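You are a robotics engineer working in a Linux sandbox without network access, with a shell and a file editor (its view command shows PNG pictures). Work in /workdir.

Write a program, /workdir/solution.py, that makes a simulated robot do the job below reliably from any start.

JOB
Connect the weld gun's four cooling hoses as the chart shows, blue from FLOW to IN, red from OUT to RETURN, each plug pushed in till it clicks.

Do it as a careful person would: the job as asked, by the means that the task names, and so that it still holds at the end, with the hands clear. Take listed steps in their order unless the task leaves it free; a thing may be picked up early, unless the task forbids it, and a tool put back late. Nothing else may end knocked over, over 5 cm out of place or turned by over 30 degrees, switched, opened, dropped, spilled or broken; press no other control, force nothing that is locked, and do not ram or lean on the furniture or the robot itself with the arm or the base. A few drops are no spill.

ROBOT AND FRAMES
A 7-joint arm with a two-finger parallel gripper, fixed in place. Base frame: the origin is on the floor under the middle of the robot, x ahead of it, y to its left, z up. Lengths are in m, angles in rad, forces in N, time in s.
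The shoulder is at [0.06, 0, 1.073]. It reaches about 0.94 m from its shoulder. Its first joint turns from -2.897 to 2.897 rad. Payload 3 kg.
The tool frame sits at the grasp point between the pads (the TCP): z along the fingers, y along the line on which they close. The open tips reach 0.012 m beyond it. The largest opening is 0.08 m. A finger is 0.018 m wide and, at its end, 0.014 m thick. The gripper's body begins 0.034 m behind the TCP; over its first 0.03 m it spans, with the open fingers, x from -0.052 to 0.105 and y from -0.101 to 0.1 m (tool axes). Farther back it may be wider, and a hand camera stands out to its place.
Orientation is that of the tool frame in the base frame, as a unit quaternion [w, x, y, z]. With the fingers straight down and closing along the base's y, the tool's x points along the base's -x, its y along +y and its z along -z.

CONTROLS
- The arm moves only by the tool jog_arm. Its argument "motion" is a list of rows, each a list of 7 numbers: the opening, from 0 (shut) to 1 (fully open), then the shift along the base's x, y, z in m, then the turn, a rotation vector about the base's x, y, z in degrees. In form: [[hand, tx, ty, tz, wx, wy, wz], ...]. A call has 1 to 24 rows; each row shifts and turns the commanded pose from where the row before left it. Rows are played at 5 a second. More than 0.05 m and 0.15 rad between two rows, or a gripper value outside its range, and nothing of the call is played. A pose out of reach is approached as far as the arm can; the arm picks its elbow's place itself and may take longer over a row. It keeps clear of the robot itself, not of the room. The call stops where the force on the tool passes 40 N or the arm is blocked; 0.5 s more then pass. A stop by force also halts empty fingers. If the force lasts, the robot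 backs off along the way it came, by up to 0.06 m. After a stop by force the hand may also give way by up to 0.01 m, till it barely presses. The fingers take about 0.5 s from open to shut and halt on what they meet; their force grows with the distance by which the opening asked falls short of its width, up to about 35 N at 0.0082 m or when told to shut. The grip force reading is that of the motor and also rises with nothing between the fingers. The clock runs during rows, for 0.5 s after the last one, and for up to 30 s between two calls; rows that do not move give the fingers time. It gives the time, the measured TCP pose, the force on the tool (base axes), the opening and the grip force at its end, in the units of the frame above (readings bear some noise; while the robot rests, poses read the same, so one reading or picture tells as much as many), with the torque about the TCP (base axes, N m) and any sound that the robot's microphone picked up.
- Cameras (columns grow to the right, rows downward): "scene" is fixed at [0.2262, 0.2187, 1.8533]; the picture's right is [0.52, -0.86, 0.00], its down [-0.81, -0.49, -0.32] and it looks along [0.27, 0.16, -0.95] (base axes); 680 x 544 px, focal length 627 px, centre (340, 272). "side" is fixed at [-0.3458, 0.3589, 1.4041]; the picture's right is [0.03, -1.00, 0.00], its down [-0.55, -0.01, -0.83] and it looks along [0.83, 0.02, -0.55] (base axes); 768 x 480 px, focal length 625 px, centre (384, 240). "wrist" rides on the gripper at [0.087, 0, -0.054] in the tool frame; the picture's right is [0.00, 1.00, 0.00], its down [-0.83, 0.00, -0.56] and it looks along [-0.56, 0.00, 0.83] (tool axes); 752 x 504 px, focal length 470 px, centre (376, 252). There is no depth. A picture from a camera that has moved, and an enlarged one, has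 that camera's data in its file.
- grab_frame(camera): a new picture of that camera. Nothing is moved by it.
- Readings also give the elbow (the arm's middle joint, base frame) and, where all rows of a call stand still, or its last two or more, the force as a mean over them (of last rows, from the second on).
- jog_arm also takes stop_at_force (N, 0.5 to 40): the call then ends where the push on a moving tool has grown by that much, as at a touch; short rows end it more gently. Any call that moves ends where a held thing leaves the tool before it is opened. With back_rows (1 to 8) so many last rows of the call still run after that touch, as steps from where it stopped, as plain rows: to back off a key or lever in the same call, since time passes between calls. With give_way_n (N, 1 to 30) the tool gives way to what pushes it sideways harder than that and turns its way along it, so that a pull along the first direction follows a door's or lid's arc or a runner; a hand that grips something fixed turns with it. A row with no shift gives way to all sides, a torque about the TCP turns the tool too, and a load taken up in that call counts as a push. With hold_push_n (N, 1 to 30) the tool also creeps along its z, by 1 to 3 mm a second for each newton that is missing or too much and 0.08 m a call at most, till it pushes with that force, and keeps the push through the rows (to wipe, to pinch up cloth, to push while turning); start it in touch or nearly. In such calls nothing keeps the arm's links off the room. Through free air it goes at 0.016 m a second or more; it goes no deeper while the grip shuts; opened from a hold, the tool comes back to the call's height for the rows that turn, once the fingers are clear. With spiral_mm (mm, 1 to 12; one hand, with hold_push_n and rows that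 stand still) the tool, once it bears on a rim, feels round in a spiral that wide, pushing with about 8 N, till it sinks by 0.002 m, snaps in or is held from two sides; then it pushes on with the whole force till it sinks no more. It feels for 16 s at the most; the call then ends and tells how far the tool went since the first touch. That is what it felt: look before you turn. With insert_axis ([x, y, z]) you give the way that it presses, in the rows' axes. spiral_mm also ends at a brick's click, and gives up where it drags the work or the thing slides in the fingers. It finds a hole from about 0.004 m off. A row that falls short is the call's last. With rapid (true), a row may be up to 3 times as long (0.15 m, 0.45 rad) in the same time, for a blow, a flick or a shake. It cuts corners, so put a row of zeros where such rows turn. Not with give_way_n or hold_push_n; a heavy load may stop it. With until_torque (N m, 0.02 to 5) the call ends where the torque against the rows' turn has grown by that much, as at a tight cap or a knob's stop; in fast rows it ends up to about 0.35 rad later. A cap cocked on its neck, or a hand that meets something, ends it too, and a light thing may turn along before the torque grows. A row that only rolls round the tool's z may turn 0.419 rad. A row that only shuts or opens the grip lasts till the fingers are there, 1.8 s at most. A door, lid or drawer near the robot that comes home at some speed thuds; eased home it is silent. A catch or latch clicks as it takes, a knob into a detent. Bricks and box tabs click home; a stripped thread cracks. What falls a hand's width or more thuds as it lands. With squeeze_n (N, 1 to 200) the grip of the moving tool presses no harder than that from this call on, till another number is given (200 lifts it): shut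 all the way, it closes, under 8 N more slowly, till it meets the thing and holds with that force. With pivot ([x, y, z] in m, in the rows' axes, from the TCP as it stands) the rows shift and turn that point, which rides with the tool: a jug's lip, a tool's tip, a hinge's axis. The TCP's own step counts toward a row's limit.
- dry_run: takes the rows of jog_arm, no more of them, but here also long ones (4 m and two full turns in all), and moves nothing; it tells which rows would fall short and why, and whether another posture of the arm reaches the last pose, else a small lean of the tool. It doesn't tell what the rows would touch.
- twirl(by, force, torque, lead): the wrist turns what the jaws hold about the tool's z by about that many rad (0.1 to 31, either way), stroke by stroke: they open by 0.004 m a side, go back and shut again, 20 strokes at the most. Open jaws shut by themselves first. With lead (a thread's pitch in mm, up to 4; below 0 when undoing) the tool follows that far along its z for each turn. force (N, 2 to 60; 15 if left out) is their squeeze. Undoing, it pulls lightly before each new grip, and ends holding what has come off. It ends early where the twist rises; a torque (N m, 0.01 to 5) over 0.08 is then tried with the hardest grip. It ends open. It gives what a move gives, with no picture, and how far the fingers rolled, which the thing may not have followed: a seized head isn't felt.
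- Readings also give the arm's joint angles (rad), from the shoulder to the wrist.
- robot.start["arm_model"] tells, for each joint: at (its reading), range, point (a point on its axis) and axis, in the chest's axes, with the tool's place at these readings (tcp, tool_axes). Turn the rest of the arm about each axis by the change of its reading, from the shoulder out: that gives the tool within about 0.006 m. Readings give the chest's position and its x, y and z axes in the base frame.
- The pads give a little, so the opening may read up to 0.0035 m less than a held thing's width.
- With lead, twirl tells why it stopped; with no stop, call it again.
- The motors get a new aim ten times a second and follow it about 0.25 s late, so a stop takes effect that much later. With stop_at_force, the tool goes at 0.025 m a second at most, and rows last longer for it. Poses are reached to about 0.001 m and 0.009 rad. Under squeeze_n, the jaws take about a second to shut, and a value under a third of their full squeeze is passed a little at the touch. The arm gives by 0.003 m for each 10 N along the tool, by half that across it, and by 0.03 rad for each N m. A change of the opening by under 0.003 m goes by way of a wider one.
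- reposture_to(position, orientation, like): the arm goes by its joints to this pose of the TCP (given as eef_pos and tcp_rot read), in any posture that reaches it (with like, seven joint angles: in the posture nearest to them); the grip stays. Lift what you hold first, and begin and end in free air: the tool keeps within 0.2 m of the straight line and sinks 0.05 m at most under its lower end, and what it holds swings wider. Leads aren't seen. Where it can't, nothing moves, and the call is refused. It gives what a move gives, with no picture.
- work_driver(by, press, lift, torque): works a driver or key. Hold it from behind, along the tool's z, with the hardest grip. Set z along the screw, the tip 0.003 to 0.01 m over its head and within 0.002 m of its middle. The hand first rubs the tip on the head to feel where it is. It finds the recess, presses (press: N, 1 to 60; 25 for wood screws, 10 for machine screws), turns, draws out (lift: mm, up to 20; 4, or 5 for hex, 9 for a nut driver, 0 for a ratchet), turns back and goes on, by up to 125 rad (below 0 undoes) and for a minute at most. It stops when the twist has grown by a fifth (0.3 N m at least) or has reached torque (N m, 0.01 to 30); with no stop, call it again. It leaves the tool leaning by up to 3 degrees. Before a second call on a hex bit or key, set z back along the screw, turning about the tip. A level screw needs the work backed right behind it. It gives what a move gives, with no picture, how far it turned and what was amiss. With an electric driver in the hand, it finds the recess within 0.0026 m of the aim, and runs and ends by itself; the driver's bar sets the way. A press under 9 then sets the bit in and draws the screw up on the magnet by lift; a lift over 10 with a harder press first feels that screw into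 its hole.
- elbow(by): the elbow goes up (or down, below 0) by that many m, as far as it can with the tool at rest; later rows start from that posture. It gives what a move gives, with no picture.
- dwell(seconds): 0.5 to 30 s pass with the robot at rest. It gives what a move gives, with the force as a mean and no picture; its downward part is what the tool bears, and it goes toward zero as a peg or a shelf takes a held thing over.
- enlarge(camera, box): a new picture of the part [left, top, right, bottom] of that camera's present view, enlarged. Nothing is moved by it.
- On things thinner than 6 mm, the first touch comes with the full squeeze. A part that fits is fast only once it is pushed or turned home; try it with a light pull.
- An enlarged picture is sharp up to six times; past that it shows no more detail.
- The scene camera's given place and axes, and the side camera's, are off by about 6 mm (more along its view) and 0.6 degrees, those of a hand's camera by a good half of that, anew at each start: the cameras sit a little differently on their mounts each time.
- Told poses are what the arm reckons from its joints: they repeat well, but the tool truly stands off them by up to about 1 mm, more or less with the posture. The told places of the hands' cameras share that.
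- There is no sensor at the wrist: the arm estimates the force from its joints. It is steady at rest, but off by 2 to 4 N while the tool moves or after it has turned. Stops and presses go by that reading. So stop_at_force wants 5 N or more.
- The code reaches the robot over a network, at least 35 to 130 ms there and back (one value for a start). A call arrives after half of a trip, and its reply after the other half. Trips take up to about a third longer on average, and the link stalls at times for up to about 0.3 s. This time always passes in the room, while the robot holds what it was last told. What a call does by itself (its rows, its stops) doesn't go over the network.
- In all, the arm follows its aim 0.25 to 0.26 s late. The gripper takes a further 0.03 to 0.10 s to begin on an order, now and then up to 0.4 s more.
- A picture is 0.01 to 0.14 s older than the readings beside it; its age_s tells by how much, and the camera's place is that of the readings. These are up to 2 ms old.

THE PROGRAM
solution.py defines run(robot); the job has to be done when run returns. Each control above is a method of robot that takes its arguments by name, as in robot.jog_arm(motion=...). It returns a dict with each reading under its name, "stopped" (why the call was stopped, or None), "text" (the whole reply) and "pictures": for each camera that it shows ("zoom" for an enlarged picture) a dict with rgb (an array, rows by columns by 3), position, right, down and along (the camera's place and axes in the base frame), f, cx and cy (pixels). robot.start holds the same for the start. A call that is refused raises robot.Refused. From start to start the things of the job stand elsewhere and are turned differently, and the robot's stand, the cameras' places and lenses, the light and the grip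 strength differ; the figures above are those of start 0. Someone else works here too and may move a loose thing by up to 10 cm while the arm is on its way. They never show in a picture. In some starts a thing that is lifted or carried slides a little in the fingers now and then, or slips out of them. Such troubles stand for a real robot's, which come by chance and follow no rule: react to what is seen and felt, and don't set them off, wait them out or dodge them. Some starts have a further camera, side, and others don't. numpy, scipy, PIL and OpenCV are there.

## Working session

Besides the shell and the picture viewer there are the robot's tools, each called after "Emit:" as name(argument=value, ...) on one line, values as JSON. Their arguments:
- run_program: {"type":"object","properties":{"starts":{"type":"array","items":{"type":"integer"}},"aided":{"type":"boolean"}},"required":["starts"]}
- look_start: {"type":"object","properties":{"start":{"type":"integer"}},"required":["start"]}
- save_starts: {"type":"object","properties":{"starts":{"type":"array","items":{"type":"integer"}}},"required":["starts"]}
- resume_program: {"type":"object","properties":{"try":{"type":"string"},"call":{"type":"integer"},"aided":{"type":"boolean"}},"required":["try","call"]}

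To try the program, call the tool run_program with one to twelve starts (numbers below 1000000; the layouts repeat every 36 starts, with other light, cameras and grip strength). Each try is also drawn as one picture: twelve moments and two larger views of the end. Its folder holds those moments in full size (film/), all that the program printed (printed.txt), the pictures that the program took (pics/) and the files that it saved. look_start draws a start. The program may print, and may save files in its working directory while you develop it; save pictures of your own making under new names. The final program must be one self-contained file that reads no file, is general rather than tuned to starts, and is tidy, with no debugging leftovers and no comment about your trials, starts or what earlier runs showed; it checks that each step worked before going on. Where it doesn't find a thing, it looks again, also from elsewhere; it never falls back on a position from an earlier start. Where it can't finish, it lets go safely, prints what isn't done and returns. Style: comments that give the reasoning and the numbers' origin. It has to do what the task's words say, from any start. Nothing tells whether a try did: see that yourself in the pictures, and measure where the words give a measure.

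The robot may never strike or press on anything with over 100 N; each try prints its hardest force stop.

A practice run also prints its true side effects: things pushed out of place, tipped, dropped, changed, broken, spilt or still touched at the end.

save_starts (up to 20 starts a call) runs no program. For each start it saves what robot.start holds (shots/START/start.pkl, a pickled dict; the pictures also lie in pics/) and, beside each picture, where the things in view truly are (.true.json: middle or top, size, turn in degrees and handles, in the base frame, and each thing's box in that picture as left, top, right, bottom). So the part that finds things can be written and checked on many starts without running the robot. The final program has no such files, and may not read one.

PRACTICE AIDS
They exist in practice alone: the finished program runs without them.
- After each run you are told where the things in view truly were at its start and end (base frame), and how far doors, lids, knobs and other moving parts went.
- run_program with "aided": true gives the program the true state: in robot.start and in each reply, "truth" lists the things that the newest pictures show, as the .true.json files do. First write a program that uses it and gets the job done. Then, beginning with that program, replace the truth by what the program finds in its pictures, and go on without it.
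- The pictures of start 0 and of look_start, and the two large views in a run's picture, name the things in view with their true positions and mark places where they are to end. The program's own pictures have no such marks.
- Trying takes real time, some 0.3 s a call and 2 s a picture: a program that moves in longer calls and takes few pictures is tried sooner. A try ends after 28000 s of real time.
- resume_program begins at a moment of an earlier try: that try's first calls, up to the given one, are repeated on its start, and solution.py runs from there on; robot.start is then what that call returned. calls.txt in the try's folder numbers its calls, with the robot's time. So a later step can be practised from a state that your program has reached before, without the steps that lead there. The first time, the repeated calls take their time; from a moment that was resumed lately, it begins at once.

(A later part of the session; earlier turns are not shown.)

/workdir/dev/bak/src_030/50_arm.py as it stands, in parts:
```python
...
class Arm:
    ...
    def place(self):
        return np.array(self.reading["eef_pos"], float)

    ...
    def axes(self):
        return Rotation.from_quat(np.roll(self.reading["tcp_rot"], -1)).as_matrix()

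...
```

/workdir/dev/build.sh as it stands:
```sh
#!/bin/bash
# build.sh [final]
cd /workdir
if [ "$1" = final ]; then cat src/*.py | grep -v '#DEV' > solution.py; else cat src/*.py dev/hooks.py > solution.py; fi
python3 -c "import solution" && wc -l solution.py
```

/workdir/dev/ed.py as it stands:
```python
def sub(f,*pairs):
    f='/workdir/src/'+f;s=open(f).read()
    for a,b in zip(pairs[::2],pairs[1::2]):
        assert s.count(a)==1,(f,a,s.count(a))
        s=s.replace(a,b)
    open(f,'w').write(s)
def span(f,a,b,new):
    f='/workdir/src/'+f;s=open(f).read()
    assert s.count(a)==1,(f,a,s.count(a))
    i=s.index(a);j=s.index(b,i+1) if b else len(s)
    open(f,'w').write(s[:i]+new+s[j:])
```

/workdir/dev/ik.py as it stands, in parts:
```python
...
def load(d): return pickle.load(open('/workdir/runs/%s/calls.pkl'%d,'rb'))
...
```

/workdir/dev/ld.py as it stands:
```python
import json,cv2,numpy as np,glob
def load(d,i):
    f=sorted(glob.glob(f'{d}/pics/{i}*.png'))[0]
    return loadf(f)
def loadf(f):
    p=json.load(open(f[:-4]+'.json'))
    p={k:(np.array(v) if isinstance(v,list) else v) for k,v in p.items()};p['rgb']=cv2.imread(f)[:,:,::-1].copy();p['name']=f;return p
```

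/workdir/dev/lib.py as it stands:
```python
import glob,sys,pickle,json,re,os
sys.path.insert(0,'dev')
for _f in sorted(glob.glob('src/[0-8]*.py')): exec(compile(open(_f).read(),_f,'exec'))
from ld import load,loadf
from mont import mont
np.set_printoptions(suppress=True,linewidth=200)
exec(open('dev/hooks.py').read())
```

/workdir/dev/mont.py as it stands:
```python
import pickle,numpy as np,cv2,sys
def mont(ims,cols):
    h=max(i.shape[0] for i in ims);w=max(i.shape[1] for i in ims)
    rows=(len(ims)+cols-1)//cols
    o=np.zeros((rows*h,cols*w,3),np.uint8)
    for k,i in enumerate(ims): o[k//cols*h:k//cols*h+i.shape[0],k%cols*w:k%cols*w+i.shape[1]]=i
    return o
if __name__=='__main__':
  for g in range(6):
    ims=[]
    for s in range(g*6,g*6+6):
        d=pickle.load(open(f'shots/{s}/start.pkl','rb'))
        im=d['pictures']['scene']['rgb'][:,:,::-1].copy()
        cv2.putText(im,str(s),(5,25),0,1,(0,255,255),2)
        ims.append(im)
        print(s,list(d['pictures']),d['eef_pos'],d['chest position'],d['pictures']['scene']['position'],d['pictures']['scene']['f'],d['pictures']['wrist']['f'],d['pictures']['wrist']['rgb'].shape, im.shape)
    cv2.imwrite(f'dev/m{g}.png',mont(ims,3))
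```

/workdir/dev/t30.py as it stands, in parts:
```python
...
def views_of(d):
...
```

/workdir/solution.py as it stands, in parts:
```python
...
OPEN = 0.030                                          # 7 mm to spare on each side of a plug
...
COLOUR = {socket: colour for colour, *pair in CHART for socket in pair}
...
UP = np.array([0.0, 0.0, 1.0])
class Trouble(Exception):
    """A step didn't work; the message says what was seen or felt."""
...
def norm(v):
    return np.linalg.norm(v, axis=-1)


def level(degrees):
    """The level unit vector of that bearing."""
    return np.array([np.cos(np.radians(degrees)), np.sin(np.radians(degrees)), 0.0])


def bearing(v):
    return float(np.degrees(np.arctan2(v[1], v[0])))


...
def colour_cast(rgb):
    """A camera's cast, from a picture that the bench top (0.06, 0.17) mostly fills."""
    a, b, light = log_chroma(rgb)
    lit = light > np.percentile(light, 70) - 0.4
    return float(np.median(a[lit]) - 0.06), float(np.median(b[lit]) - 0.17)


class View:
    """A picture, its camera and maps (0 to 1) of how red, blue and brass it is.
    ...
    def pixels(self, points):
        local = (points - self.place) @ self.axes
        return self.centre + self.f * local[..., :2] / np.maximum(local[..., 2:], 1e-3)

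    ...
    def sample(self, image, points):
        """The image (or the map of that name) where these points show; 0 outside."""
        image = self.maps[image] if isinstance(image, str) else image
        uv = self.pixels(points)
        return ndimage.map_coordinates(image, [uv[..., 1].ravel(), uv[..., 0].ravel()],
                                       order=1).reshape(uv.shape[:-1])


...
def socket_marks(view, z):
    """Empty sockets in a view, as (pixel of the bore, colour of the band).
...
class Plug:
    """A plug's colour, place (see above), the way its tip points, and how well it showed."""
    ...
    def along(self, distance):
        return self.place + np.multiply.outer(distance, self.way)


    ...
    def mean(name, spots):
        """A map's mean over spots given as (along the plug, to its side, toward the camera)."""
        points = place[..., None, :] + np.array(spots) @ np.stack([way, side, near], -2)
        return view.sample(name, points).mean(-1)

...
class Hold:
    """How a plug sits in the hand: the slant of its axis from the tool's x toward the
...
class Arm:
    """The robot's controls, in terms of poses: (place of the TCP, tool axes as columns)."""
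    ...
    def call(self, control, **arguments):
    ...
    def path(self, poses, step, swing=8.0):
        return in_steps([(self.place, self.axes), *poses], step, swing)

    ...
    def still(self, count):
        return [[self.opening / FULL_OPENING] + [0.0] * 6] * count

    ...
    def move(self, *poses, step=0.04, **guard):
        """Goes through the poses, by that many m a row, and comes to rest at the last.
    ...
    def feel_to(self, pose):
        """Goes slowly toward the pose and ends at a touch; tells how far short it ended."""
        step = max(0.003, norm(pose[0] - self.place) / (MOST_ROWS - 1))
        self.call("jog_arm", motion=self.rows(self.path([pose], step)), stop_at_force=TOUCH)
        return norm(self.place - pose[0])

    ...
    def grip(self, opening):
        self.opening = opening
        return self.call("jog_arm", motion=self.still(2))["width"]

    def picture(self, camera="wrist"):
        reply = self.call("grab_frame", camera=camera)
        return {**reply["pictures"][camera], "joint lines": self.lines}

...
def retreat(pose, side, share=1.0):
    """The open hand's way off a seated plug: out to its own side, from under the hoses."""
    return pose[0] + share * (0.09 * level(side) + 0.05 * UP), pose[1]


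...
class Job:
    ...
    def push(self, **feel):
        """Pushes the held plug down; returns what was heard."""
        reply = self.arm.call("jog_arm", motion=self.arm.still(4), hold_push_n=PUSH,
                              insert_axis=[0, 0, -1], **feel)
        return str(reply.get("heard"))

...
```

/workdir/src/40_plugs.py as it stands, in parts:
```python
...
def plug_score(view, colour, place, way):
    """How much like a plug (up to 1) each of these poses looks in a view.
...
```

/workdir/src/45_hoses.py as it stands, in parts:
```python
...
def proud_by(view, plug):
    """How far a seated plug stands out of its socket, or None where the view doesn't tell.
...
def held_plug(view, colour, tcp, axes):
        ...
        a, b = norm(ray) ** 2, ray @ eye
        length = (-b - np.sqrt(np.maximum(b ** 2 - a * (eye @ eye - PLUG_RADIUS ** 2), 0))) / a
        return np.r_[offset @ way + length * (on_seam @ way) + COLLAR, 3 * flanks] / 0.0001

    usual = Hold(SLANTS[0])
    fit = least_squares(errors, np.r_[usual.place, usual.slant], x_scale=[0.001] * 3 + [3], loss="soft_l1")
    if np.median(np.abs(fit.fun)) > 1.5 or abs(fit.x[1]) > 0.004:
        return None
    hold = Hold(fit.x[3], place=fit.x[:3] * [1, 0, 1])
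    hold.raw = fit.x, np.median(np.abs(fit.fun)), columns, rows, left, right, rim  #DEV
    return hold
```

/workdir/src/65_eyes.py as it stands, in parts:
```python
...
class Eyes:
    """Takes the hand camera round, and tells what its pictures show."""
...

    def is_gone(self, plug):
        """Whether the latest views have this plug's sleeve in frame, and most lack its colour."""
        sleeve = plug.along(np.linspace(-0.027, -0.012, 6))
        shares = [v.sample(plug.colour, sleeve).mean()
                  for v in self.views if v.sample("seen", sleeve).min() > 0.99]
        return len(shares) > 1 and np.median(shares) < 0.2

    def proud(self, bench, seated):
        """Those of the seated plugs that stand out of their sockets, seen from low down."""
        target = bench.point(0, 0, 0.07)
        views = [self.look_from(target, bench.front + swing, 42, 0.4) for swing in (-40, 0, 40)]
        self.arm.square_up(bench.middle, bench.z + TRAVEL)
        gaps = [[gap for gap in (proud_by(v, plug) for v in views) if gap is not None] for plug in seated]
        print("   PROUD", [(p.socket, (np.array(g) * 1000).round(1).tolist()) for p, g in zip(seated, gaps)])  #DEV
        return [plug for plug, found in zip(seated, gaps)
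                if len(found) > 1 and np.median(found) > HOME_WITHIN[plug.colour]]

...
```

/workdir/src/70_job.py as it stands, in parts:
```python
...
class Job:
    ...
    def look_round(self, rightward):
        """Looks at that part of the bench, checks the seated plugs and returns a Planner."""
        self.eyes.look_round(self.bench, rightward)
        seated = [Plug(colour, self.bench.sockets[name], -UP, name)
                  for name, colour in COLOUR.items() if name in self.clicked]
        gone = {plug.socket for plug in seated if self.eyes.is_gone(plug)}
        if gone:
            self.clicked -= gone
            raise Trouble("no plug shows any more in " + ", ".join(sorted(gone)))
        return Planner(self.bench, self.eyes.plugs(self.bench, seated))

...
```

```bash
cd /workdir && python3 - <<'E'
import sys;sys.path.insert(0,'dev')
from ed import *
span('65_eyes.py','    def is_gone(self, plug):','    def proud(self','''    def is_gone(self, plug):
        """Whether one of the latest views shows this plug's socket empty.

        That its sleeve doesn't show is not enough: another hose may hide it, and to carry
        its hose off as a loose one would tear it out. The open bore must show, within 2 px.
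        """
        sleeve = plug.along(np.linspace(-0.027, -0.012, 6))
        return any(norm(pixel - view.pixels(plug.place)) < 2
                   for view in self.views
                   if view.sample("seen", sleeve).min() > 0.99 and view.sample(plug.colour, sleeve).mean() < 0.5
                   for pixel, _ in socket_marks(view, plug.place[2]))

'''.replace('''        return any(norm(pixel - view.pixels(plug.place)) < 2
                   for view in self.views
                   if view.sample("seen", sleeve).min() > 0.99 and view.sample(plug.colour, sleeve).mean() < 0.5
                   for pixel, _ in socket_marks(view, plug.place[2]))
''','''        lacking = [v for v in self.views
                   if v.sample("seen", sleeve).min() > 0.99 and v.sample(plug.colour, sleeve).mean() < 0.5]
        return any(norm(bore - v.pixels(plug.place)) < 2
                   for v in lacking for bore, _ in socket_marks(v, plug.place[2]))
'''))
sub('70_job.py','raise Trouble("no plug shows any more in " + ", ".join(sorted(gone)))','raise Trouble("a socket is seen empty again: " + ", ".join(sorted(gone)))')
sub('45_hoses.py','''    hold = Hold(fit.x[3], place=fit.x[:3] * [1, 0, 1])
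''','''    hold = Hold(fit.x[3], place=fit.x[:3] * [1, 0, 1])  #DEV
''','''rim  #DEV
    return hold
''','''rim  #DEV
    return hold  #DEV
    return Hold(fit.x[3], place=fit.x[:3] * [1, 0, 1])
''')
E
dev/build.sh final; diff solution.py dev/bak/final1.py
cat > dev/t32.py <<'E'
__name__='x'
exec(open('dev/t30.py').read())
import collections
C=collections.Counter()
for d in sys.argv[1:]:
    for lk,s,cl,views in views_of(d):
        e=Eyes(None);e.views=views
        for n,p in s.items():
            plug=Plug(COLOUR[n],p,-UP,n)
            fr=sum(v.sample('seen',plug.along(np.linspace(-.027,-.012,6))).min()>.99 for v in views)
            if n in cl or fr>1: C[('seated' if n in cl else 'empty',bool(e.is_gone(plug)))]+=1
print(C)
E
python3 dev/t32.py runs/058_* runs/052_* & python3 dev/t32.py runs/057_* runs/050_* runs/051_*; wait
```

```text
1637 solution.py
619c619,620
<     return Hold(fit.x[3], place=fit.x[:3] * [1, 0, 1])
---
>     hold = Hold(fit.x[3], place=fit.x[:3] * [1, 0, 1])
>     return hold
1085,1089c1086
<         """Whether one of the latest views shows this plug's socket empty.
< 
<         That its sleeve doesn't show is not enough: another hose may hide it, and to carry
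<         its hose off as a loose one would tear it out. The open bore must show, within 2 px.
<         """
---
>         """Whether the latest views have this plug's sleeve in frame, and most lack its colour."""
1091,1094c1088,1090
<         lacking = [v for v in self.views
<                    if v.sample("seen", sleeve).min() > 0.99 and v.sample(plug.colour, sleeve).mean() < 0.5]
<         return any(norm(bore - v.pixels(plug.place)) < 2
<                    for v in lacking for bore, _ in socket_marks(v, plug.place[2]))
---
>         shares = [v.sample(plug.colour, sleeve).mean()
>                   for v in self.views if v.sample("seen", sleeve).min() > 0.99]
>         return len(shares) > 1 and np.median(shares) < 0.2
1419c1415
<             raise Trouble("a socket is seen empty again: " + ", ".join(sorted(gone)))
---
>             raise Trouble("no plug shows any more in " + ", ".join(sorted(gone)))
Counter({('seated', False): 1413, ('empty', True): 1031, ('empty', False): 3})
Counter({('empty', True): 1086, ('seated', False): 1044, ('empty', False): 9})
```

Emit:
run_program(starts=[396032])

```text
start 396032: the program ran to its end; ended at 497 s after 275 calls; force stops 0; side effects: none; picture: runs/061_start396032/film.png
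truly, at the start (base frame, m): blue hose middle [0.225, 0.602, 0.744]; blue hose plug middle [0.105, 0.738, 0.748], turned -138.0 degrees; blue hose plug middle [0.344, 0.466, 0.748], turned -138.0 degrees; red hose middle [0.281, 0.642, 0.744]; red hose plug middle [0.144, 0.761, 0.748], turned -130.0 degrees; red hose plug middle [0.416, 0.522, 0.748], turned -130.0 degrees; blue hose middle [0.671, 0.309, 0.744]; blue hose plug middle [0.529, 0.422, 0.748], turned -128.0 degrees; blue hose plug middle [0.811, 0.194, 0.748], turned -128.0 degrees; red hose middle [0.579, 0.29, 0.744]; red hose plug middle [0.463, 0.428, 0.748], turned -139.0 degrees; red hose plug middle [0.695, 0.15, 0.748], turned -139.0 degrees
truly, at the end (base frame, m): blue hose middle [0.484, 0.633, 0.909]; blue hose plug middle [0.519, 0.57, 0.809], turned -116.0 degrees; blue hose plug middle [0.451, 0.724, 0.831], turned 126.0 degrees; red hose middle [0.475, 0.652, 0.909]; red hose plug middle [0.408, 0.681, 0.831], turned -119.0 degrees; red hose plug middle [0.564, 0.615, 0.809], turned 60.0 degrees; blue hose middle [0.612, 0.509, 0.906]; blue hose plug middle [0.57, 0.519, 0.809], turned -143.0 degrees; blue hose plug middle [0.669, 0.461, 0.815], turned 18.0 degrees; red hose middle [0.655, 0.505, 0.901]; red hose plug middle [0.615, 0.564, 0.809], turned -155.0 degrees; red hose plug middle [0.709, 0.422, 0.815], turned 112.0 degrees
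all four hoses are connected
```

```bash
cd /workdir && cat > dev/t33.py <<'E'
exec(open('dev/lib.py').read())
d='runs/060_start396032';cast=colour_cast(load(d,'007')['rgb'])
p=np.array([0.451,0.724,0.74+0.083])
for k in ('210','212','214','227','229','231','263','265','267'):
    v=View(load(d,k),cast)
    print(k,'nearest open bore to transformer IN: %.1f px'%min(norm(b-v.pixels(p)) for b,_ in socket_marks(v,p[2])))
E
python3 dev/t33.py; cp solution.py dev/bak/final2.py; awk 'length>108' solution.py | wc -l; grep -c DEV solution.py
```

```text
210 nearest open bore to transformer IN: 36.9 px
212 nearest open bore to transformer IN: 46.4 px
214 nearest open bore to transformer IN: 35.0 px
227 nearest open bore to transformer IN: 35.3 px
229 nearest open bore to transformer IN: 44.1 px
231 nearest open bore to transformer IN: 35.0 px
263 nearest open bore to transformer IN: 35.2 px
265 nearest open bore to transformer IN: 43.9 px
267 nearest open bore to transformer IN: 35.1 px
0
0
```

Emit:
run_program(starts=[468001,504003,540008,576011,612014,648017,684019,720023,756026,792028,828032,864034])

```text
start 468001: the program ran to its end; ended at 524 s after 278 calls; force stops 0; side effects: none; picture: runs/062_start468001/film.png
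truly, at the start (base frame, m): blue hose middle [0.222, 0.551, 0.744]; blue hose plug middle [0.091, 0.675, 0.748], turned -133.0 degrees; blue hose plug middle [0.352, 0.425, 0.748], turned -133.0 degrees; red hose middle [0.351, 0.483, 0.744]; red hose plug middle [0.236, 0.623, 0.748], turned -140.0 degrees; red hose plug middle [0.464, 0.341, 0.748], turned -140.0 degrees; blue hose middle [0.633, 0.236, 0.744]; blue hose plug middle [0.503, 0.361, 0.748], turned -133.0 degrees; blue hose plug middle [0.763, 0.109, 0.748], turned -133.0 degrees; red hose middle [0.713, 0.204, 0.744]; red hose plug middle [0.592, 0.337, 0.748], turned -141.0 degrees; red hose plug middle [0.813, 0.051, 0.748], turned -142.0 degrees
truly, at the end (base frame, m): blue hose middle [0.61, 0.439, 0.907]; blue hose plug middle [0.67, 0.391, 0.815], turned -134.0 degrees; blue hose plug middle [0.57, 0.448, 0.809], turned 63.0 degrees; red hose middle [0.488, 0.557, 0.907]; red hose plug middle [0.564, 0.544, 0.809], turned -44.0 degrees; red hose plug middle [0.408, 0.61, 0.831], turned 150.0 degrees; blue hose middle [0.481, 0.576, 0.91]; blue hose plug middle [0.45, 0.653, 0.831], turned 138.0 degrees; blue hose plug middle [0.519, 0.499, 0.809], turned 104.0 degrees; red hose middle [0.659, 0.44, 0.901]; red hose plug middle [0.615, 0.493, 0.809], turned -133.0 degrees; red hose plug middle [0.709, 0.351, 0.815], turned 119.0 degrees
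all four hoses are connected

start 504003: the program ran to its end; ended at 646 s after 330 calls; force stops 0; side effects: none; picture: runs/062_start504003/film.png
truly, at the start (base frame, m): blue hose middle [0.253, 0.469, 0.746]; blue hose plug middle [0.15, 0.616, 0.748], turned -144.0 degrees; blue hose plug middle [0.349, 0.315, 0.748], turned 33.0 degrees; red hose middle [0.302, 0.458, 0.744]; red hose plug middle [0.138, 0.535, 0.748], turned -115.0 degrees; red hose plug middle [0.465, 0.379, 0.748], turned -115.0 degrees; blue hose middle [0.732, 0.143, 0.744]; blue hose plug middle [0.582, 0.244, 0.748], turned -123.0 degrees; blue hose plug middle [0.882, 0.041, 0.748], turned -123.0 degrees; red hose middle [0.538, 0.135, 0.744]; red hose plug middle [0.429, 0.279, 0.748], turned -142.0 degrees; red hose plug middle [0.646, -0.01, 0.748], turned -142.0 degrees
truly, at the end (base frame, m): blue hose middle [0.521, 0.475, 0.911]; blue hose plug middle [0.486, 0.547, 0.831], turned 132.0 degrees; blue hose plug middle [0.554, 0.393, 0.809], turned 93.0 degrees; red hose middle [0.526, 0.476, 0.91]; red hose plug middle [0.443, 0.504, 0.831], turned 133.0 degrees; red hose plug middle [0.6, 0.439, 0.809], turned 94.0 degrees; blue hose middle [0.645, 0.331, 0.907]; blue hose plug middle [0.705, 0.285, 0.815], turned -140.0 degrees; blue hose plug middle [0.605, 0.342, 0.809], turned 33.0 degrees; red hose middle [0.69, 0.328, 0.901]; red hose plug middle [0.65, 0.387, 0.809], turned -150.0 degrees; red hose plug middle [0.745, 0.245, 0.815], turned 114.0 degrees
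trying again: the plug has slid so that the hand has no room at RETURN 1
all four hoses are connected

start 540008: the program ran to its end; ended at 741 s after 371 calls; force stops 0; side effects: none; picture: runs/062_start540008/film.png
truly, at the start (base frame, m): blue hose middle [0.281, 0.446, 0.744]; blue hose plug middle [0.139, 0.559, 0.748], turned -127.0 degrees; blue hose plug middle [0.422, 0.332, 0.748], turned -128.0 degrees; red hose middle [0.372, 0.425, 0.747]; red hose plug middle [0.225, 0.529, 0.748], turned 94.0 degrees; red hose plug middle [0.497, 0.29, 0.748], turned -130.0 degrees; blue hose middle [0.656, 0.089, 0.744]; blue hose plug middle [0.535, 0.223, 0.748], turned -137.0 degrees; blue hose plug middle [0.776, -0.047, 0.748], turned -138.0 degrees; red hose middle [0.656, -0.033, 0.744]; red hose plug middle [0.545, 0.111, 0.748], turned -142.0 degrees; red hose plug middle [0.764, -0.177, 0.748], turned -142.0 degrees
truly, at the end (base frame, m): blue hose middle [0.673, 0.23, 0.905]; blue hose plug middle [0.605, 0.271, 0.809], turned 46.0 degrees; blue hose plug middle [0.705, 0.214, 0.815], turned -126.0 degrees; red hose middle [0.701, 0.265, 0.902]; red hose plug middle [0.65, 0.317, 0.809], turned -158.0 degrees; red hose plug middle [0.745, 0.174, 0.815], turned 131.0 degrees; blue hose middle [0.516, 0.404, 0.909]; blue hose plug middle [0.485, 0.476, 0.831], turned 122.0 degrees; blue hose plug middle [0.554, 0.322, 0.809], turned 89.0 degrees; red hose middle [0.528, 0.397, 0.91]; red hose plug middle [0.444, 0.434, 0.831], turned 139.0 degrees; red hose plug middle [0.6, 0.368, 0.809], turned 134.0 degrees; hose chart middle [0.653, 0.528, 0.873], turned -42.0 degrees
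trying again: the hand met something on its way down
all four hoses are connected

start 576011: the program ran to its end; ended at 550 s after 294 calls; force stops 0; side effects: none; picture: runs/062_start576011/film.png
truly, at the start (base frame, m): blue hose middle [0.288, 0.311, 0.744]; blue hose plug middle [0.17, 0.448, 0.748], turned -138.0 degrees; blue hose plug middle [0.405, 0.173, 0.748], turned -139.0 degrees; red hose middle [0.349, 0.436, 0.744]; red hose plug middle [0.268, 0.597, 0.748], turned -153.0 degrees; red hose plug middle [0.429, 0.273, 0.748], turned -153.0 degrees; blue hose middle [0.611, 0.133, 0.744]; blue hose plug middle [0.507, 0.281, 0.748], turned -144.0 degrees; blue hose plug middle [0.714, -0.016, 0.748], turned -144.0 degrees; red hose middle [0.62, -0.019, 0.744]; red hose plug middle [0.492, 0.109, 0.748], turned -134.0 degrees; red hose plug middle [0.746, -0.148, 0.748], turned -134.0 degrees; hose chart middle [0.78, 0.428, 0.873], turned -54.0 degrees
truly, at the end (base frame, m): blue hose middle [0.646, 0.259, 0.907]; blue hose plug middle [0.705, 0.214, 0.815], turned -156.0 degrees; blue hose plug middle [0.605, 0.272, 0.809], turned 44.0 degrees; red hose middle [0.687, 0.255, 0.9]; red hose plug middle [0.745, 0.175, 0.815], turned -56.0 degrees; red hose plug middle [0.65, 0.317, 0.809], turned 37.0 degrees; blue hose middle [0.518, 0.402, 0.91]; blue hose plug middle [0.486, 0.476, 0.831], turned 130.0 degrees; blue hose plug middle [0.554, 0.322, 0.809], turned 98.0 degrees; red hose middle [0.527, 0.397, 0.91]; red hose plug middle [0.443, 0.434, 0.831], turned 153.0 degrees; red hose plug middle [0.6, 0.367, 0.809], turned 146.0 degrees
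all four hoses are connected

start 612014: the program ran to its end; ended at 641 s after 330 calls; force stops 0; side effects: none; picture: runs/062_start612014/film.png
truly, at the start (base frame, m): blue hose middle [0.534, 0.392, 0.744]; blue hose plug middle [0.412, 0.526, 0.748], turned -137.0 degrees; blue hose plug middle [0.654, 0.257, 0.748], turned -137.0 degrees; red hose middle [0.396, 0.403, 0.744]; red hose plug middle [0.266, 0.529, 0.748], turned -134.0 degrees; red hose plug middle [0.524, 0.274, 0.748], turned -134.0 degrees; blue hose middle [0.717, 0.177, 0.744]; blue hose plug middle [0.584, 0.304, 0.748], turned -126.0 degrees; blue hose plug middle [0.873, 0.086, 0.748], turned -126.0 degrees; red hose middle [0.749, 0.083, 0.744]; red hose plug middle [0.596, 0.18, 0.748], turned -122.0 degrees; red hose plug middle [0.9, -0.016, 0.748], turned -122.0 degrees
truly, at the end (base frame, m): blue hose middle [0.716, 0.33, 0.907]; blue hose plug middle [0.776, 0.285, 0.815], turned -141.0 degrees; blue hose plug middle [0.676, 0.342, 0.809], turned 38.0 degrees; red hose middle [0.592, 0.473, 0.911]; red hose plug middle [0.514, 0.504, 0.831], turned 138.0 degrees; red hose plug middle [0.67, 0.438, 0.809], turned 70.0 degrees; blue hose middle [0.575, 0.463, 0.909]; blue hose plug middle [0.556, 0.547, 0.831], turned -152.0 degrees; blue hose plug middle [0.625, 0.393, 0.809], turned 96.0 degrees; red hose middle [0.76, 0.332, 0.9]; red hose plug middle [0.721, 0.387, 0.809], turned -129.0 degrees; red hose plug middle [0.815, 0.245, 0.815], turned 87.0 degrees
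all four hoses are connected

start 648017: the program ran to its end; ended at 519 s after 274 calls; force stops 0; side effects: none; picture: runs/062_start648017/film.png
truly, at the start (base frame, m): blue hose middle [0.335, 0.364, 0.744]; blue hose plug middle [0.211, 0.495, 0.748], turned -136.0 degrees; blue hose plug middle [0.459, 0.231, 0.748], turned -136.0 degrees; red hose middle [0.439, 0.426, 0.744]; red hose plug middle [0.289, 0.527, 0.748], turned -123.0 degrees; red hose plug middle [0.588, 0.323, 0.748], turned -123.0 degrees; blue hose middle [0.617, 0.195, 0.744]; blue hose plug middle [0.483, 0.316, 0.748], turned -131.0 degrees; blue hose plug middle [0.751, 0.072, 0.748], turned -131.0 degrees; red hose middle [0.542, 0.186, 0.744]; red hose plug middle [0.42, 0.319, 0.748], turned -137.0 degrees; red hose plug middle [0.663, 0.051, 0.748], turned -137.0 degrees
truly, at the end (base frame, m): blue hose middle [0.671, 0.373, 0.902]; blue hose plug middle [0.606, 0.413, 0.809], turned -67.0 degrees; blue hose plug middle [0.705, 0.355, 0.816], turned 64.0 degrees; red hose middle [0.689, 0.4, 0.901]; red hose plug middle [0.745, 0.316, 0.815], turned -72.0 degrees; red hose plug middle [0.651, 0.458, 0.809], turned 55.0 degrees; blue hose middle [0.517, 0.546, 0.91]; blue hose plug middle [0.486, 0.617, 0.831], turned 144.0 degrees; blue hose plug middle [0.554, 0.464, 0.809], turned 96.0 degrees; red hose middle [0.525, 0.545, 0.91]; red hose plug middle [0.443, 0.575, 0.831], turned 162.0 degrees; red hose plug middle [0.6, 0.509, 0.809], turned 124.0 degrees
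all four hoses are connected

start 684019: the program ran to its end; ended at 655 s after 331 calls; force stops 1, the hardest at 40 N; side effects: none; picture: runs/062_start684019/film.png
truly, at the start (base frame, m): blue hose middle [0.219, 0.51, 0.744]; blue hose plug middle [0.105, 0.65, 0.748], turned -140.0 degrees; blue hose plug middle [0.332, 0.369, 0.748], turned -140.0 degrees; red hose middle [0.31, 0.556, 0.744]; red hose plug middle [0.164, 0.662, 0.748], turned -125.0 degrees; red hose plug middle [0.456, 0.448, 0.748], turned -125.0 degrees; blue hose middle [0.687, 0.263, 0.744]; blue hose plug middle [0.537, 0.363, 0.748], turned -123.0 degrees; blue hose plug middle [0.837, 0.161, 0.748], turned -123.0 degrees; red hose middle [0.589, 0.21, 0.744]; red hose plug middle [0.457, 0.333, 0.748], turned -132.0 degrees; red hose plug middle [0.72, 0.084, 0.748], turned -132.0 degrees
truly, at the end (base frame, m): blue hose middle [0.448, 0.597, 0.909]; blue hose plug middle [0.483, 0.534, 0.809], turned -105.0 degrees; blue hose plug middle [0.415, 0.688, 0.831], turned 112.0 degrees; red hose middle [0.438, 0.614, 0.909]; red hose plug middle [0.372, 0.645, 0.831], turned -120.0 degrees; red hose plug middle [0.529, 0.58, 0.809], turned 60.0 degrees; blue hose middle [0.575, 0.468, 0.907]; blue hose plug middle [0.634, 0.426, 0.815], turned 173.0 degrees; blue hose plug middle [0.534, 0.484, 0.809], turned 44.0 degrees; red hose middle [0.622, 0.474, 0.901]; red hose plug middle [0.58, 0.529, 0.809], turned -144.0 degrees; red hose plug middle [0.674, 0.387, 0.815], turned 124.0 degrees
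all four hoses are connected

start 720023: the program ran to its end; ended at 676 s after 340 calls; force stops 0; side effects: none; picture: runs/062_start720023/film.png
truly, at the start (base frame, m): blue hose middle [0.311, 0.403, 0.744]; blue hose plug middle [0.173, 0.52, 0.748], turned -130.0 degrees; blue hose plug middle [0.448, 0.284, 0.748], turned -130.0 degrees; red hose middle [0.363, 0.554, 0.744]; red hose plug middle [0.226, 0.673, 0.748], turned -130.0 degrees; red hose plug middle [0.498, 0.433, 0.748], turned -130.0 degrees; blue hose middle [0.706, 0.153, 0.744]; blue hose plug middle [0.583, 0.286, 0.748], turned 41.0 degrees; blue hose plug middle [0.828, 0.019, 0.748], turned -137.0 degrees; red hose middle [0.656, 0.201, 0.746]; red hose plug middle [0.524, 0.329, 0.748], turned -129.0 degrees; red hose plug middle [0.803, 0.098, 0.748], turned -129.0 degrees
truly, at the end (base frame, m): blue hose middle [0.694, 0.331, 0.904]; blue hose plug middle [0.641, 0.378, 0.809], turned -53.0 degrees; blue hose plug middle [0.74, 0.32, 0.815], turned 109.0 degrees; red hose middle [0.559, 0.512, 0.91]; red hose plug middle [0.479, 0.54, 0.831], turned 148.0 degrees; red hose plug middle [0.635, 0.474, 0.809], turned 108.0 degrees; blue hose middle [0.554, 0.509, 0.91]; blue hose plug middle [0.521, 0.582, 0.831], turned 118.0 degrees; blue hose plug middle [0.59, 0.428, 0.809], turned 94.0 degrees; red hose middle [0.73, 0.361, 0.902]; red hose plug middle [0.686, 0.423, 0.809], turned -91.0 degrees; red hose plug middle [0.78, 0.281, 0.815], turned 85.0 degrees
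all four hoses are connected

start 756026: the program ran to its end; ended at 520 s after 293 calls; force stops 0; side effects: none; picture: runs/062_start756026/film.png
truly, at the start (base frame, m): blue hose middle [0.277, 0.458, 0.744]; blue hose plug middle [0.172, 0.605, 0.748], turned -144.0 degrees; blue hose plug middle [0.382, 0.31, 0.748], turned -144.0 degrees; red hose middle [0.351, 0.542, 0.744]; red hose plug middle [0.259, 0.698, 0.748], turned -149.0 degrees; red hose plug middle [0.441, 0.385, 0.748], turned -149.0 degrees; blue hose middle [0.712, 0.245, 0.744]; blue hose plug middle [0.553, 0.331, 0.748], turned -118.0 degrees; blue hose plug middle [0.87, 0.156, 0.748], turned -118.0 degrees; red hose middle [0.619, 0.124, 0.744]; red hose plug middle [0.482, 0.242, 0.748], turned -130.0 degrees; red hose plug middle [0.756, 0.005, 0.748], turned -130.0 degrees
truly, at the end (base frame, m): blue hose middle [0.516, 0.54, 0.91]; blue hose plug middle [0.554, 0.464, 0.809], turned -76.0 degrees; blue hose plug middle [0.486, 0.618, 0.831], turned -58.0 degrees; red hose middle [0.688, 0.401, 0.901]; red hose plug middle [0.65, 0.458, 0.809], turned -141.0 degrees; red hose plug middle [0.745, 0.316, 0.815], turned 103.0 degrees; blue hose middle [0.644, 0.402, 0.907]; blue hose plug middle [0.605, 0.413, 0.809], turned -137.0 degrees; blue hose plug middle [0.705, 0.355, 0.815], turned 47.0 degrees; red hose middle [0.527, 0.543, 0.909]; red hose plug middle [0.443, 0.575, 0.831], turned 169.0 degrees; red hose plug middle [0.6, 0.509, 0.809], turned 132.0 degrees
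all four hoses are connected

start 792028: the program ran to its end; ended at 722 s after 347 calls; force stops 0; side effects: none; picture: runs/062_start792028/film.png
truly, at the start (base frame, m): blue hose middle [0.211, 0.582, 0.747]; blue hose plug middle [0.137, 0.745, 0.748], turned 27.0 degrees; blue hose plug middle [0.272, 0.411, 0.748], turned 179.0 degrees; red hose middle [0.207, 0.491, 0.746]; red hose plug middle [0.062, 0.597, 0.749], turned 87.0 degrees; red hose plug middle [0.364, 0.399, 0.749], turned 125.0 degrees; blue hose middle [0.656, 0.221, 0.744]; blue hose plug middle [0.508, 0.324, 0.748], turned -124.0 degrees; blue hose plug middle [0.804, 0.116, 0.748], turned -124.0 degrees; red hose middle [0.472, 0.236, 0.744]; red hose plug middle [0.348, 0.369, 0.748], turned -136.0 degrees; red hose plug middle [0.594, 0.102, 0.748], turned -136.0 degrees
truly, at the end (base frame, m): blue hose middle [0.448, 0.547, 0.907]; blue hose plug middle [0.484, 0.464, 0.809], turned 150.0 degrees; blue hose plug middle [0.415, 0.617, 0.831], turned 100.0 degrees; red hose middle [0.635, 0.379, 0.902]; red hose plug middle [0.58, 0.458, 0.809], turned 61.0 degrees; red hose plug middle [0.674, 0.316, 0.815], turned -62.0 degrees; blue hose middle [0.577, 0.398, 0.907]; blue hose plug middle [0.634, 0.355, 0.815], turned 180.0 degrees; blue hose plug middle [0.534, 0.413, 0.809], turned 35.0 degrees; red hose middle [0.456, 0.535, 0.91]; red hose plug middle [0.529, 0.509, 0.809], turned -13.0 degrees; red hose plug middle [0.372, 0.575, 0.831], turned -11.0 degrees
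all four hoses are connected

start 828032: the program ran to its end; ended at 549 s after 304 calls; force stops 0; side effects: none; picture: runs/062_start828032/film.png
truly, at the start (base frame, m): blue hose middle [0.225, 0.602, 0.744]; blue hose plug middle [0.105, 0.738, 0.748], turned -138.0 degrees; blue hose plug middle [0.344, 0.466, 0.748], turned -138.0 degrees; red hose middle [0.281, 0.642, 0.744]; red hose plug middle [0.144, 0.761, 0.748], turned -130.0 degrees; red hose plug middle [0.416, 0.522, 0.748], turned -130.0 degrees; blue hose middle [0.671, 0.309, 0.744]; blue hose plug middle [0.529, 0.422, 0.748], turned -128.0 degrees; blue hose plug middle [0.811, 0.194, 0.748], turned -128.0 degrees; red hose middle [0.579, 0.29, 0.744]; red hose plug middle [0.463, 0.428, 0.748], turned -139.0 degrees; red hose plug middle [0.695, 0.15, 0.748], turned -139.0 degrees
truly, at the end (base frame, m): blue hose middle [0.483, 0.633, 0.909]; blue hose plug middle [0.519, 0.57, 0.809], turned -125.0 degrees; blue hose plug middle [0.451, 0.723, 0.831], turned 110.0 degrees; red hose middle [0.475, 0.651, 0.909]; red hose plug middle [0.408, 0.681, 0.831], turned -133.0 degrees; red hose plug middle [0.564, 0.615, 0.809], turned 59.0 degrees; blue hose middle [0.61, 0.508, 0.907]; blue hose plug middle [0.57, 0.519, 0.809], turned -135.0 degrees; blue hose plug middle [0.67, 0.462, 0.815], turned 25.0 degrees; red hose middle [0.655, 0.516, 0.888]; red hose plug middle [0.615, 0.564, 0.809], turned -142.0 degrees; red hose plug middle [0.709, 0.422, 0.815], turned 112.0 degrees
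trying again: the fingers shut to 0.0 mm, not on one plug or hose
all four hoses are connected

start 864034: the program ran to its end; ended at 507 s after 279 calls; force stops 0; side effects: none; picture: runs/062_start864034/film.png
truly, at the start (base frame, m): blue hose middle [0.244, 0.462, 0.744]; blue hose plug middle [0.11, 0.583, 0.748], turned -131.0 degrees; blue hose plug middle [0.378, 0.339, 0.748], turned -132.0 degrees; red hose middle [0.382, 0.56, 0.744]; red hose plug middle [0.26, 0.694, 0.748], turned -137.0 degrees; red hose plug middle [0.503, 0.426, 0.748], turned -137.0 degrees; blue hose middle [0.643, 0.218, 0.744]; blue hose plug middle [0.511, 0.342, 0.748], turned -133.0 degrees; blue hose plug middle [0.774, 0.093, 0.748], turned -133.0 degrees; red hose middle [0.683, 0.118, 0.744]; red hose plug middle [0.551, 0.241, 0.748], turned -133.0 degrees; red hose plug middle [0.815, -0.007, 0.748], turned -133.0 degrees
truly, at the end (base frame, m): blue hose middle [0.645, 0.399, 0.907]; blue hose plug middle [0.705, 0.355, 0.815], turned -168.0 degrees; blue hose plug middle [0.605, 0.413, 0.809], turned 51.0 degrees; red hose middle [0.522, 0.547, 0.91]; red hose plug middle [0.443, 0.575, 0.831], turned 160.0 degrees; red hose plug middle [0.6, 0.509, 0.809], turned 107.0 degrees; blue hose middle [0.519, 0.544, 0.911]; blue hose plug middle [0.485, 0.617, 0.831], turned 132.0 degrees; blue hose plug middle [0.554, 0.464, 0.809], turned 93.0 degrees; red hose middle [0.691, 0.403, 0.9]; red hose plug middle [0.65, 0.458, 0.809], turned -131.0 degrees; red hose plug middle [0.745, 0.316, 0.815], turned 115.0 degrees
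all four hoses are connected
```

```bash
cd /workdir && cat > dev/t34.py <<'E'
exec(open('dev/lib.py').read())
ims=[]
for d in ('runs/062_start648017','runs/062_start756026','runs/062_start864034'):
    F=sorted(glob.glob(d+'/pics/*wrist.png'),key=lambda f:int(os.path.basename(f).split('_')[0]))
    cast=colour_cast(loadf(F[2])['rgb']);p=np.array([0.705,0.355,0.807]);out=[]
    for f in F[-3:]:
        v=View(loadf(f),cast);g=[]
        for a in np.arange(-.008,.0081,.001):
            for b in np.arange(-.008,.0081,.001):
                q=p+a*v.axes[:,0]+b*UP;x=proud_by(v,Plug('blue',q,-UP))
                if x is not None: g.append((plug_score(v,'blue',q,-UP),x))
        g.sort(reverse=True);out.append(round(1000*float(np.median([x for _,x in g[:8]])),2) if g else None)
        c=v.pixels(p+.004*UP).astype(int);ims.append(cv2.resize(cv2.imread(f)[c[1]-35:c[1]+35,c[0]-35:c[0]+35],None,fx=5,fy=5,interpolation=cv2.INTER_CUBIC))
    print(d,out)
cv2.imwrite('dev/v.png',mont(ims,3))
E
python3 dev/t34.py; grep -h "PROUD" runs/05[3-6]*/log.txt runs/059*/log.txt | cut -c1-300; grep -h "pop" runs/0[45]*/log.txt | cut -c1-200 | head
```

```text
runs/062_start648017 [0.39, -0.38, -1.33]
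runs/062_start756026 [-0.29, -1.21, -2.06]
runs/062_start864034 [-0.57, -0.95, -1.62]
      call 308 580.8 jog_arm  {'heard': 'pop'} [-2.2, 13.2, -27.3] [0.5104, 0.5847, 1.0566]
      call 309 583.9 reposture_to  {'heard': 'pop'} [0.2, -0.6, -3.5] [0.3813, 0.3151, 1.0712]grep: runs/05[3-6]*/log.txt: No such file or directory
grep: runs/059*/log.txt: No such file or directory
```

View /workdir/dev/v.png

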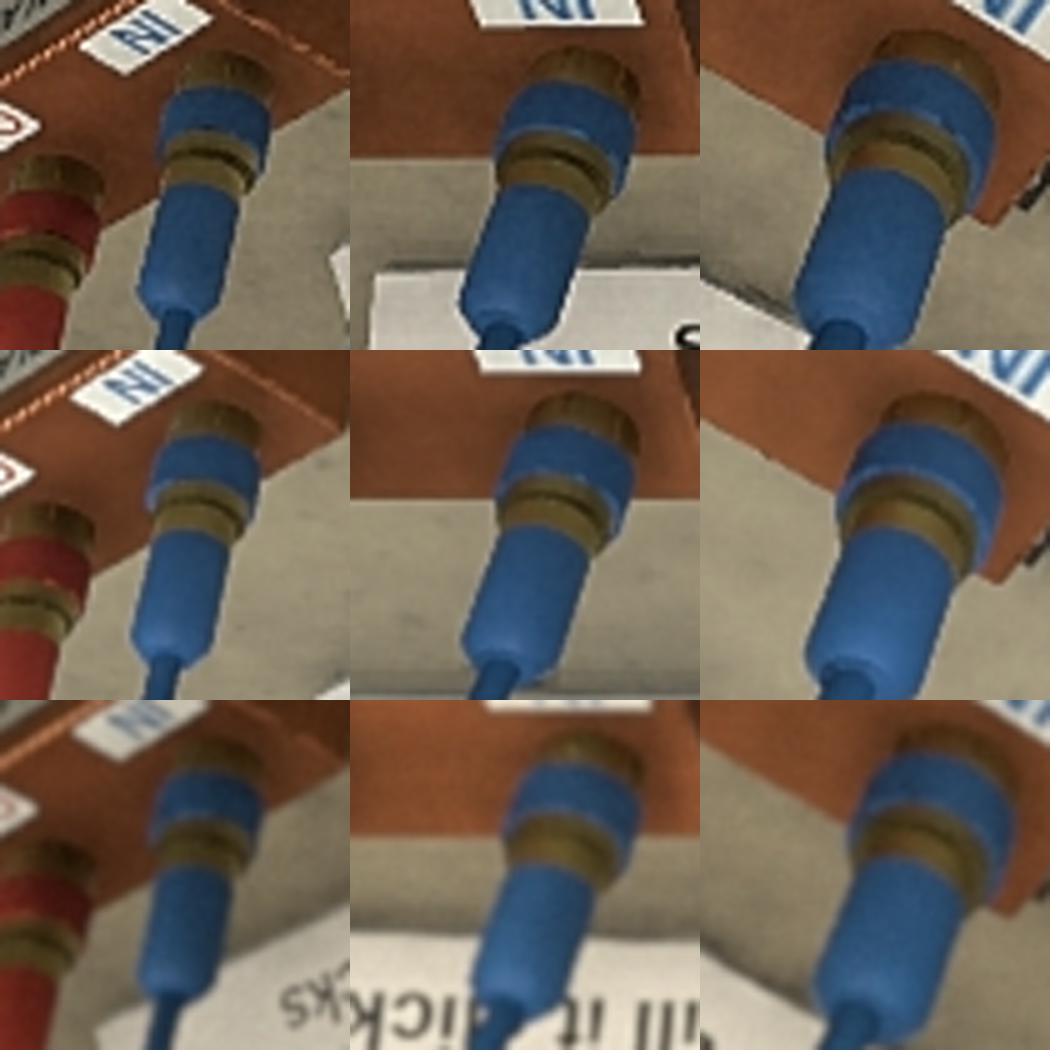

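View /workdir/runs/062_start648017/film.png

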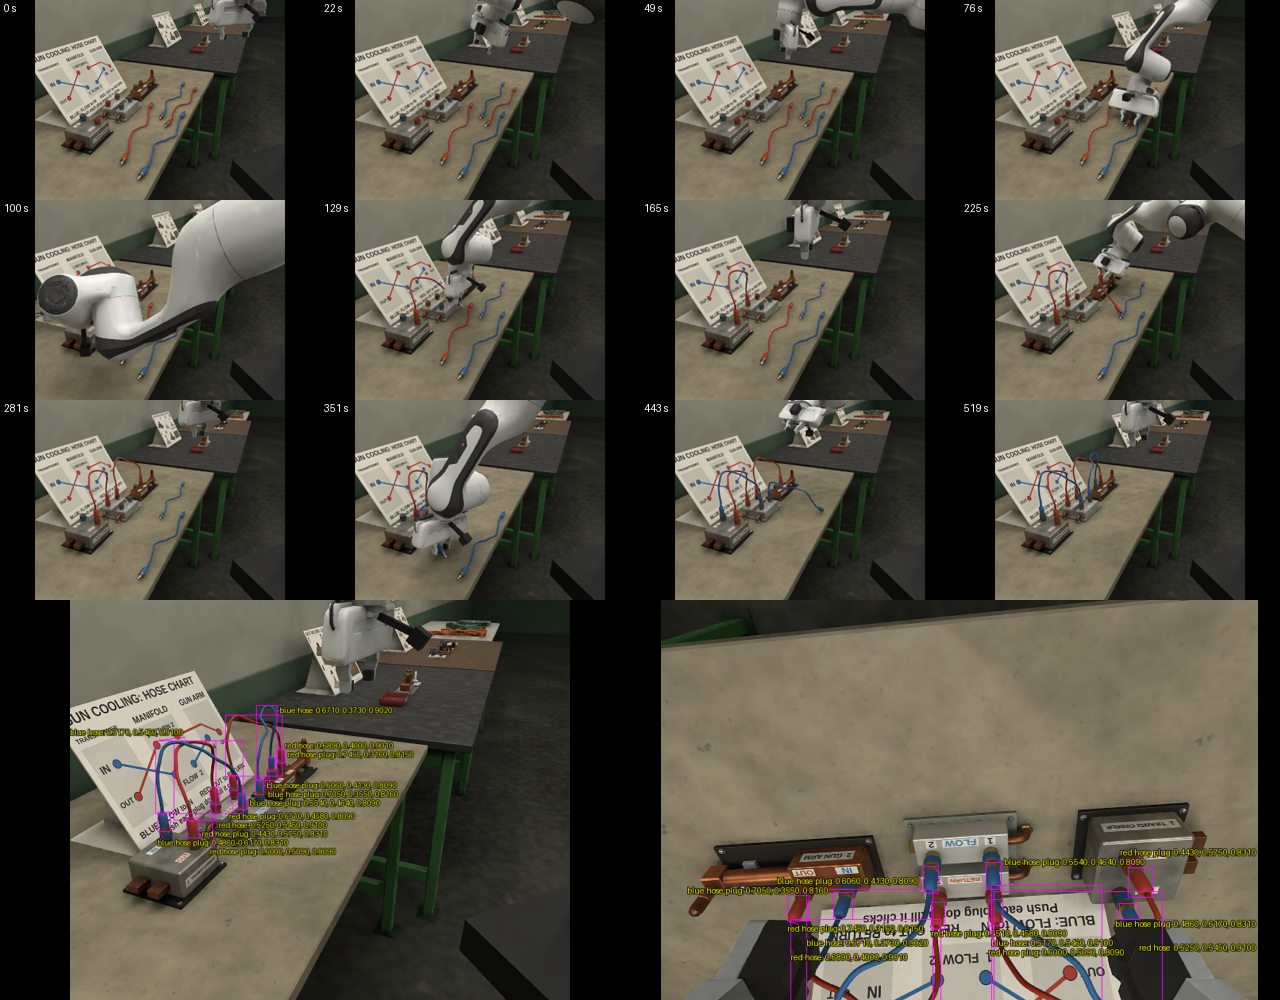

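```bash
cd /workdir && tail -26 runs/062_start648017/calls.txt && cmp solution.py dev/bak/final2.py && cat >> solution.py <<'E'


def run(robot):
    arm = Arm(robot)
    def show(tag):
        t = [x for x in arm.reading.get("truth", []) if "plug" in str(x) and "0.355" in str(x)]
        print(tag, arm.place.round(4), arm.reading["force"], arm.reading["width"], str(t)[:150])
    arm.opening = OPEN
    arm.picture(); show("start")
    side = bearing(-arm.axes[:, 2])
    home = (arm.place - 0.09 * level(side) - 0.05 * UP, arm.axes)
    arm.move(retreat(home, side, 0.4), step=0.02)
    print("short", arm.feel_to(home), arm.grip(0.0))
    arm.call("dwell", seconds=0.5); arm.picture(); show("gripped")
    for k in range(8):
        r = arm.call("jog_arm", motion=[[0, 0, 0, 0.0007, 0, 0, 0]] + arm.still(3))
        arm.picture(); show("pull %d %s" % (k, r.get("heard")))
        if r["force"][2] < -11: break
    print("push", arm.push(), arm.push()); arm.picture(); show("pushed")
    arm.grip(OPEN); arm.move(retreat((arm.place, arm.axes), side), step=0.02); arm.picture(); show("left")
E
```

```text
249 469.4 s enlarge
250 469.9 s dry_run
251 475.4 s jog_arm
252 476.5 s jog_arm
253 477.5 s jog_arm
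254 477.6 s enlarge
255 479.0 s jog_arm
256 489.3 s jog_arm
257 490.7 s jog_arm
258 492.3 s jog_arm
259 494.3 s jog_arm
260 496.5 s jog_arm
261 499.6 s reposture_to
262 501.8 s jog_arm
263 501.9 s grab_frame
264 504.3 s jog_arm
265 504.4 s grab_frame
266 506.8 s jog_arm
267 506.9 s grab_frame
268 511.3 s jog_arm
269 511.4 s grab_frame
270 514.0 s jog_arm
271 514.1 s grab_frame
272 516.7 s jog_arm
273 516.8 s grab_frame
274 519.2 s reposture_to
```

Emit:
resume_program(try="062_start648017", call=259, aided=true)

```text
start 648017: the program crashed; ended at 514 s after 22 calls; force stops 0; side effects: none; picture: runs/063_start648017/film.png
truly, at the start (base frame, m): blue hose middle [0.335, 0.364, 0.744]; blue hose plug middle [0.211, 0.495, 0.748], turned -136.0 degrees; blue hose plug middle [0.459, 0.231, 0.748], turned -136.0 degrees; red hose middle [0.439, 0.426, 0.744]; red hose plug middle [0.289, 0.527, 0.748], turned -123.0 degrees; red hose plug middle [0.588, 0.323, 0.748], turned -123.0 degrees; blue hose middle [0.617, 0.195, 0.744]; blue hose plug middle [0.483, 0.316, 0.748], turned -131.0 degrees; blue hose plug middle [0.751, 0.072, 0.748], turned -131.0 degrees; red hose middle [0.542, 0.186, 0.744]; red hose plug middle [0.42, 0.319, 0.748], turned -137.0 degrees; red hose plug middle [0.663, 0.051, 0.748], turned -137.0 degrees
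truly, at the end (base frame, m): blue hose middle [0.671, 0.373, 0.902]; blue hose plug middle [0.606, 0.413, 0.809], turned -67.0 degrees; blue hose plug middle [0.705, 0.355, 0.816], turned 64.0 degrees; red hose middle [0.689, 0.4, 0.901]; red hose plug middle [0.745, 0.316, 0.815], turned -72.0 degrees; red hose plug middle [0.651, 0.458, 0.809], turned 55.0 degrees; blue hose middle [0.517, 0.546, 0.91]; blue hose plug middle [0.486, 0.617, 0.831], turned 144.0 degrees; blue hose plug middle [0.554, 0.464, 0.809], turned 96.0 degrees; red hose middle [0.525, 0.545, 0.91]; red hose plug middle [0.443, 0.575, 0.831], turned 162.0 degrees; red hose plug middle [0.6, 0.509, 0.809], turned 124.0 degrees; hose chart middle [0.744, 0.581, 0.873], turned -44.0 degrees
3, -0.8] 0.03 [{'name': 'blue hose plug', 'centre': [0.705, 0.355, 0.816], 'size': [0.016, 0.016, 0.046], 'yaw': 64.0, 'tilt': 2, 'foot_top_z': [0.792, 0.839]}]
short 0.0009470588860393973 0.0172
gripped [0.6994 0.3487 0.8184] [-4.5, 0.2, 2.3] 0.0172 [{'name': 'blue hose plug', 'centre': [0.705, 0.355, 0.816], 'size': [0.016, 0.016, 0.046], 'yaw': 64.0, 'tilt': 2, 'foot_top_z': [0.792, 0.839]}]
pull 0 None [0.6994 0.3487 0.8184] [-4.5, 0.3, 2.4] 0.0172 [{'name': 'blue hose plug', 'centre': [0.705, 0.355, 0.816], 'size': [0.016, 0.016, 0.046], 'yaw': 64.0, 'tilt': 2, 'foot_top_z': [0.792, 0.839]}]
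pull 1 None [0.6994 0.3487 0.8184] [-3.1, 0.5, -0.5] 0.0172 [{'name': 'blue hose plug', 'centre': [0.705, 0.355, 0.816], 'size': [0.016, 0.016, 0.046], 'yaw': 64.0, 'tilt': 2, 'foot_top_z': [0.792, 0.839]}]
pull 2 None [0.6994 0.3487 0.8184] [-3.1, 0.6, -2.8] 0.0172 [{'name': 'blue hose plug', 'centre': [0.705, 0.355, 0.816], 'size': [0.016, 0.016, 0.046], 'yaw': 64.0, 'tilt': 2, 'foot_top_z': [0.792, 0.839]}]
pull 3 None [0.6994 0.3487 0.8184] [-2.8, 0.4, -5.4] 0.0172 [{'name': 'blue hose plug', 'centre': [0.705, 0.355, 0.816], 'size': [0.016, 0.016, 0.046], 'yaw': 64.0, 'tilt': 2, 'foot_top_z': [0.792, 0.839]}]
pull 4 None [0.6994 0.3487 0.8184] [-2.8, 0.5, -5.4] 0.0172 [{'name': 'blue hose plug', 'centre': [0.705, 0.355, 0.816], 'size': [0.016, 0.016, 0.046], 'yaw': 64.0, 'tilt': 2, 'foot_top_z': [0.792, 0.839]}]
pull 5 None [0.6994 0.3487 0.8184] [-3.2, 0.5, -8.2] 0.0172 [{'name': 'blue hose plug', 'centre': [0.705, 0.355, 0.816], 'size': [0.016, 0.016, 0.046], 'yaw': 64.0, 'tilt': 2, 'foot_top_z': [0.792, 0.839]}]
pull 6 None [0.6994 0.3487 0.8184] [-3.1, 0.2, -11.0] 0.0172 [{'name': 'blue hose plug', 'centre': [0.705, 0.355, 0.816], 'size': [0.016, 0.016, 0.046], 'yaw': 64.0, 'tilt': 2, 'foot_top_z': [0.792, 0.839]}]
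pull 7 None [0.6994 0.3487 0.8185] [-3.1, 0.4, -10.8] 0.0172 [{'name': 'blue hose plug', 'centre': [0.705, 0.355, 0.816], 'size': [0.016, 0.016, 0.046], 'yaw': 64.0, 'tilt': 2, 'foot_top_z': [0.792, 0.839]}]
Traceback (most recent call last):
  File "solution.py", line 1656, in run
    print("push", arm.push(), arm.push()); arm.picture(); show("pushed")
                  ^^^^^^^^
AttributeError: 'Arm' object has no attribute 'push'
```

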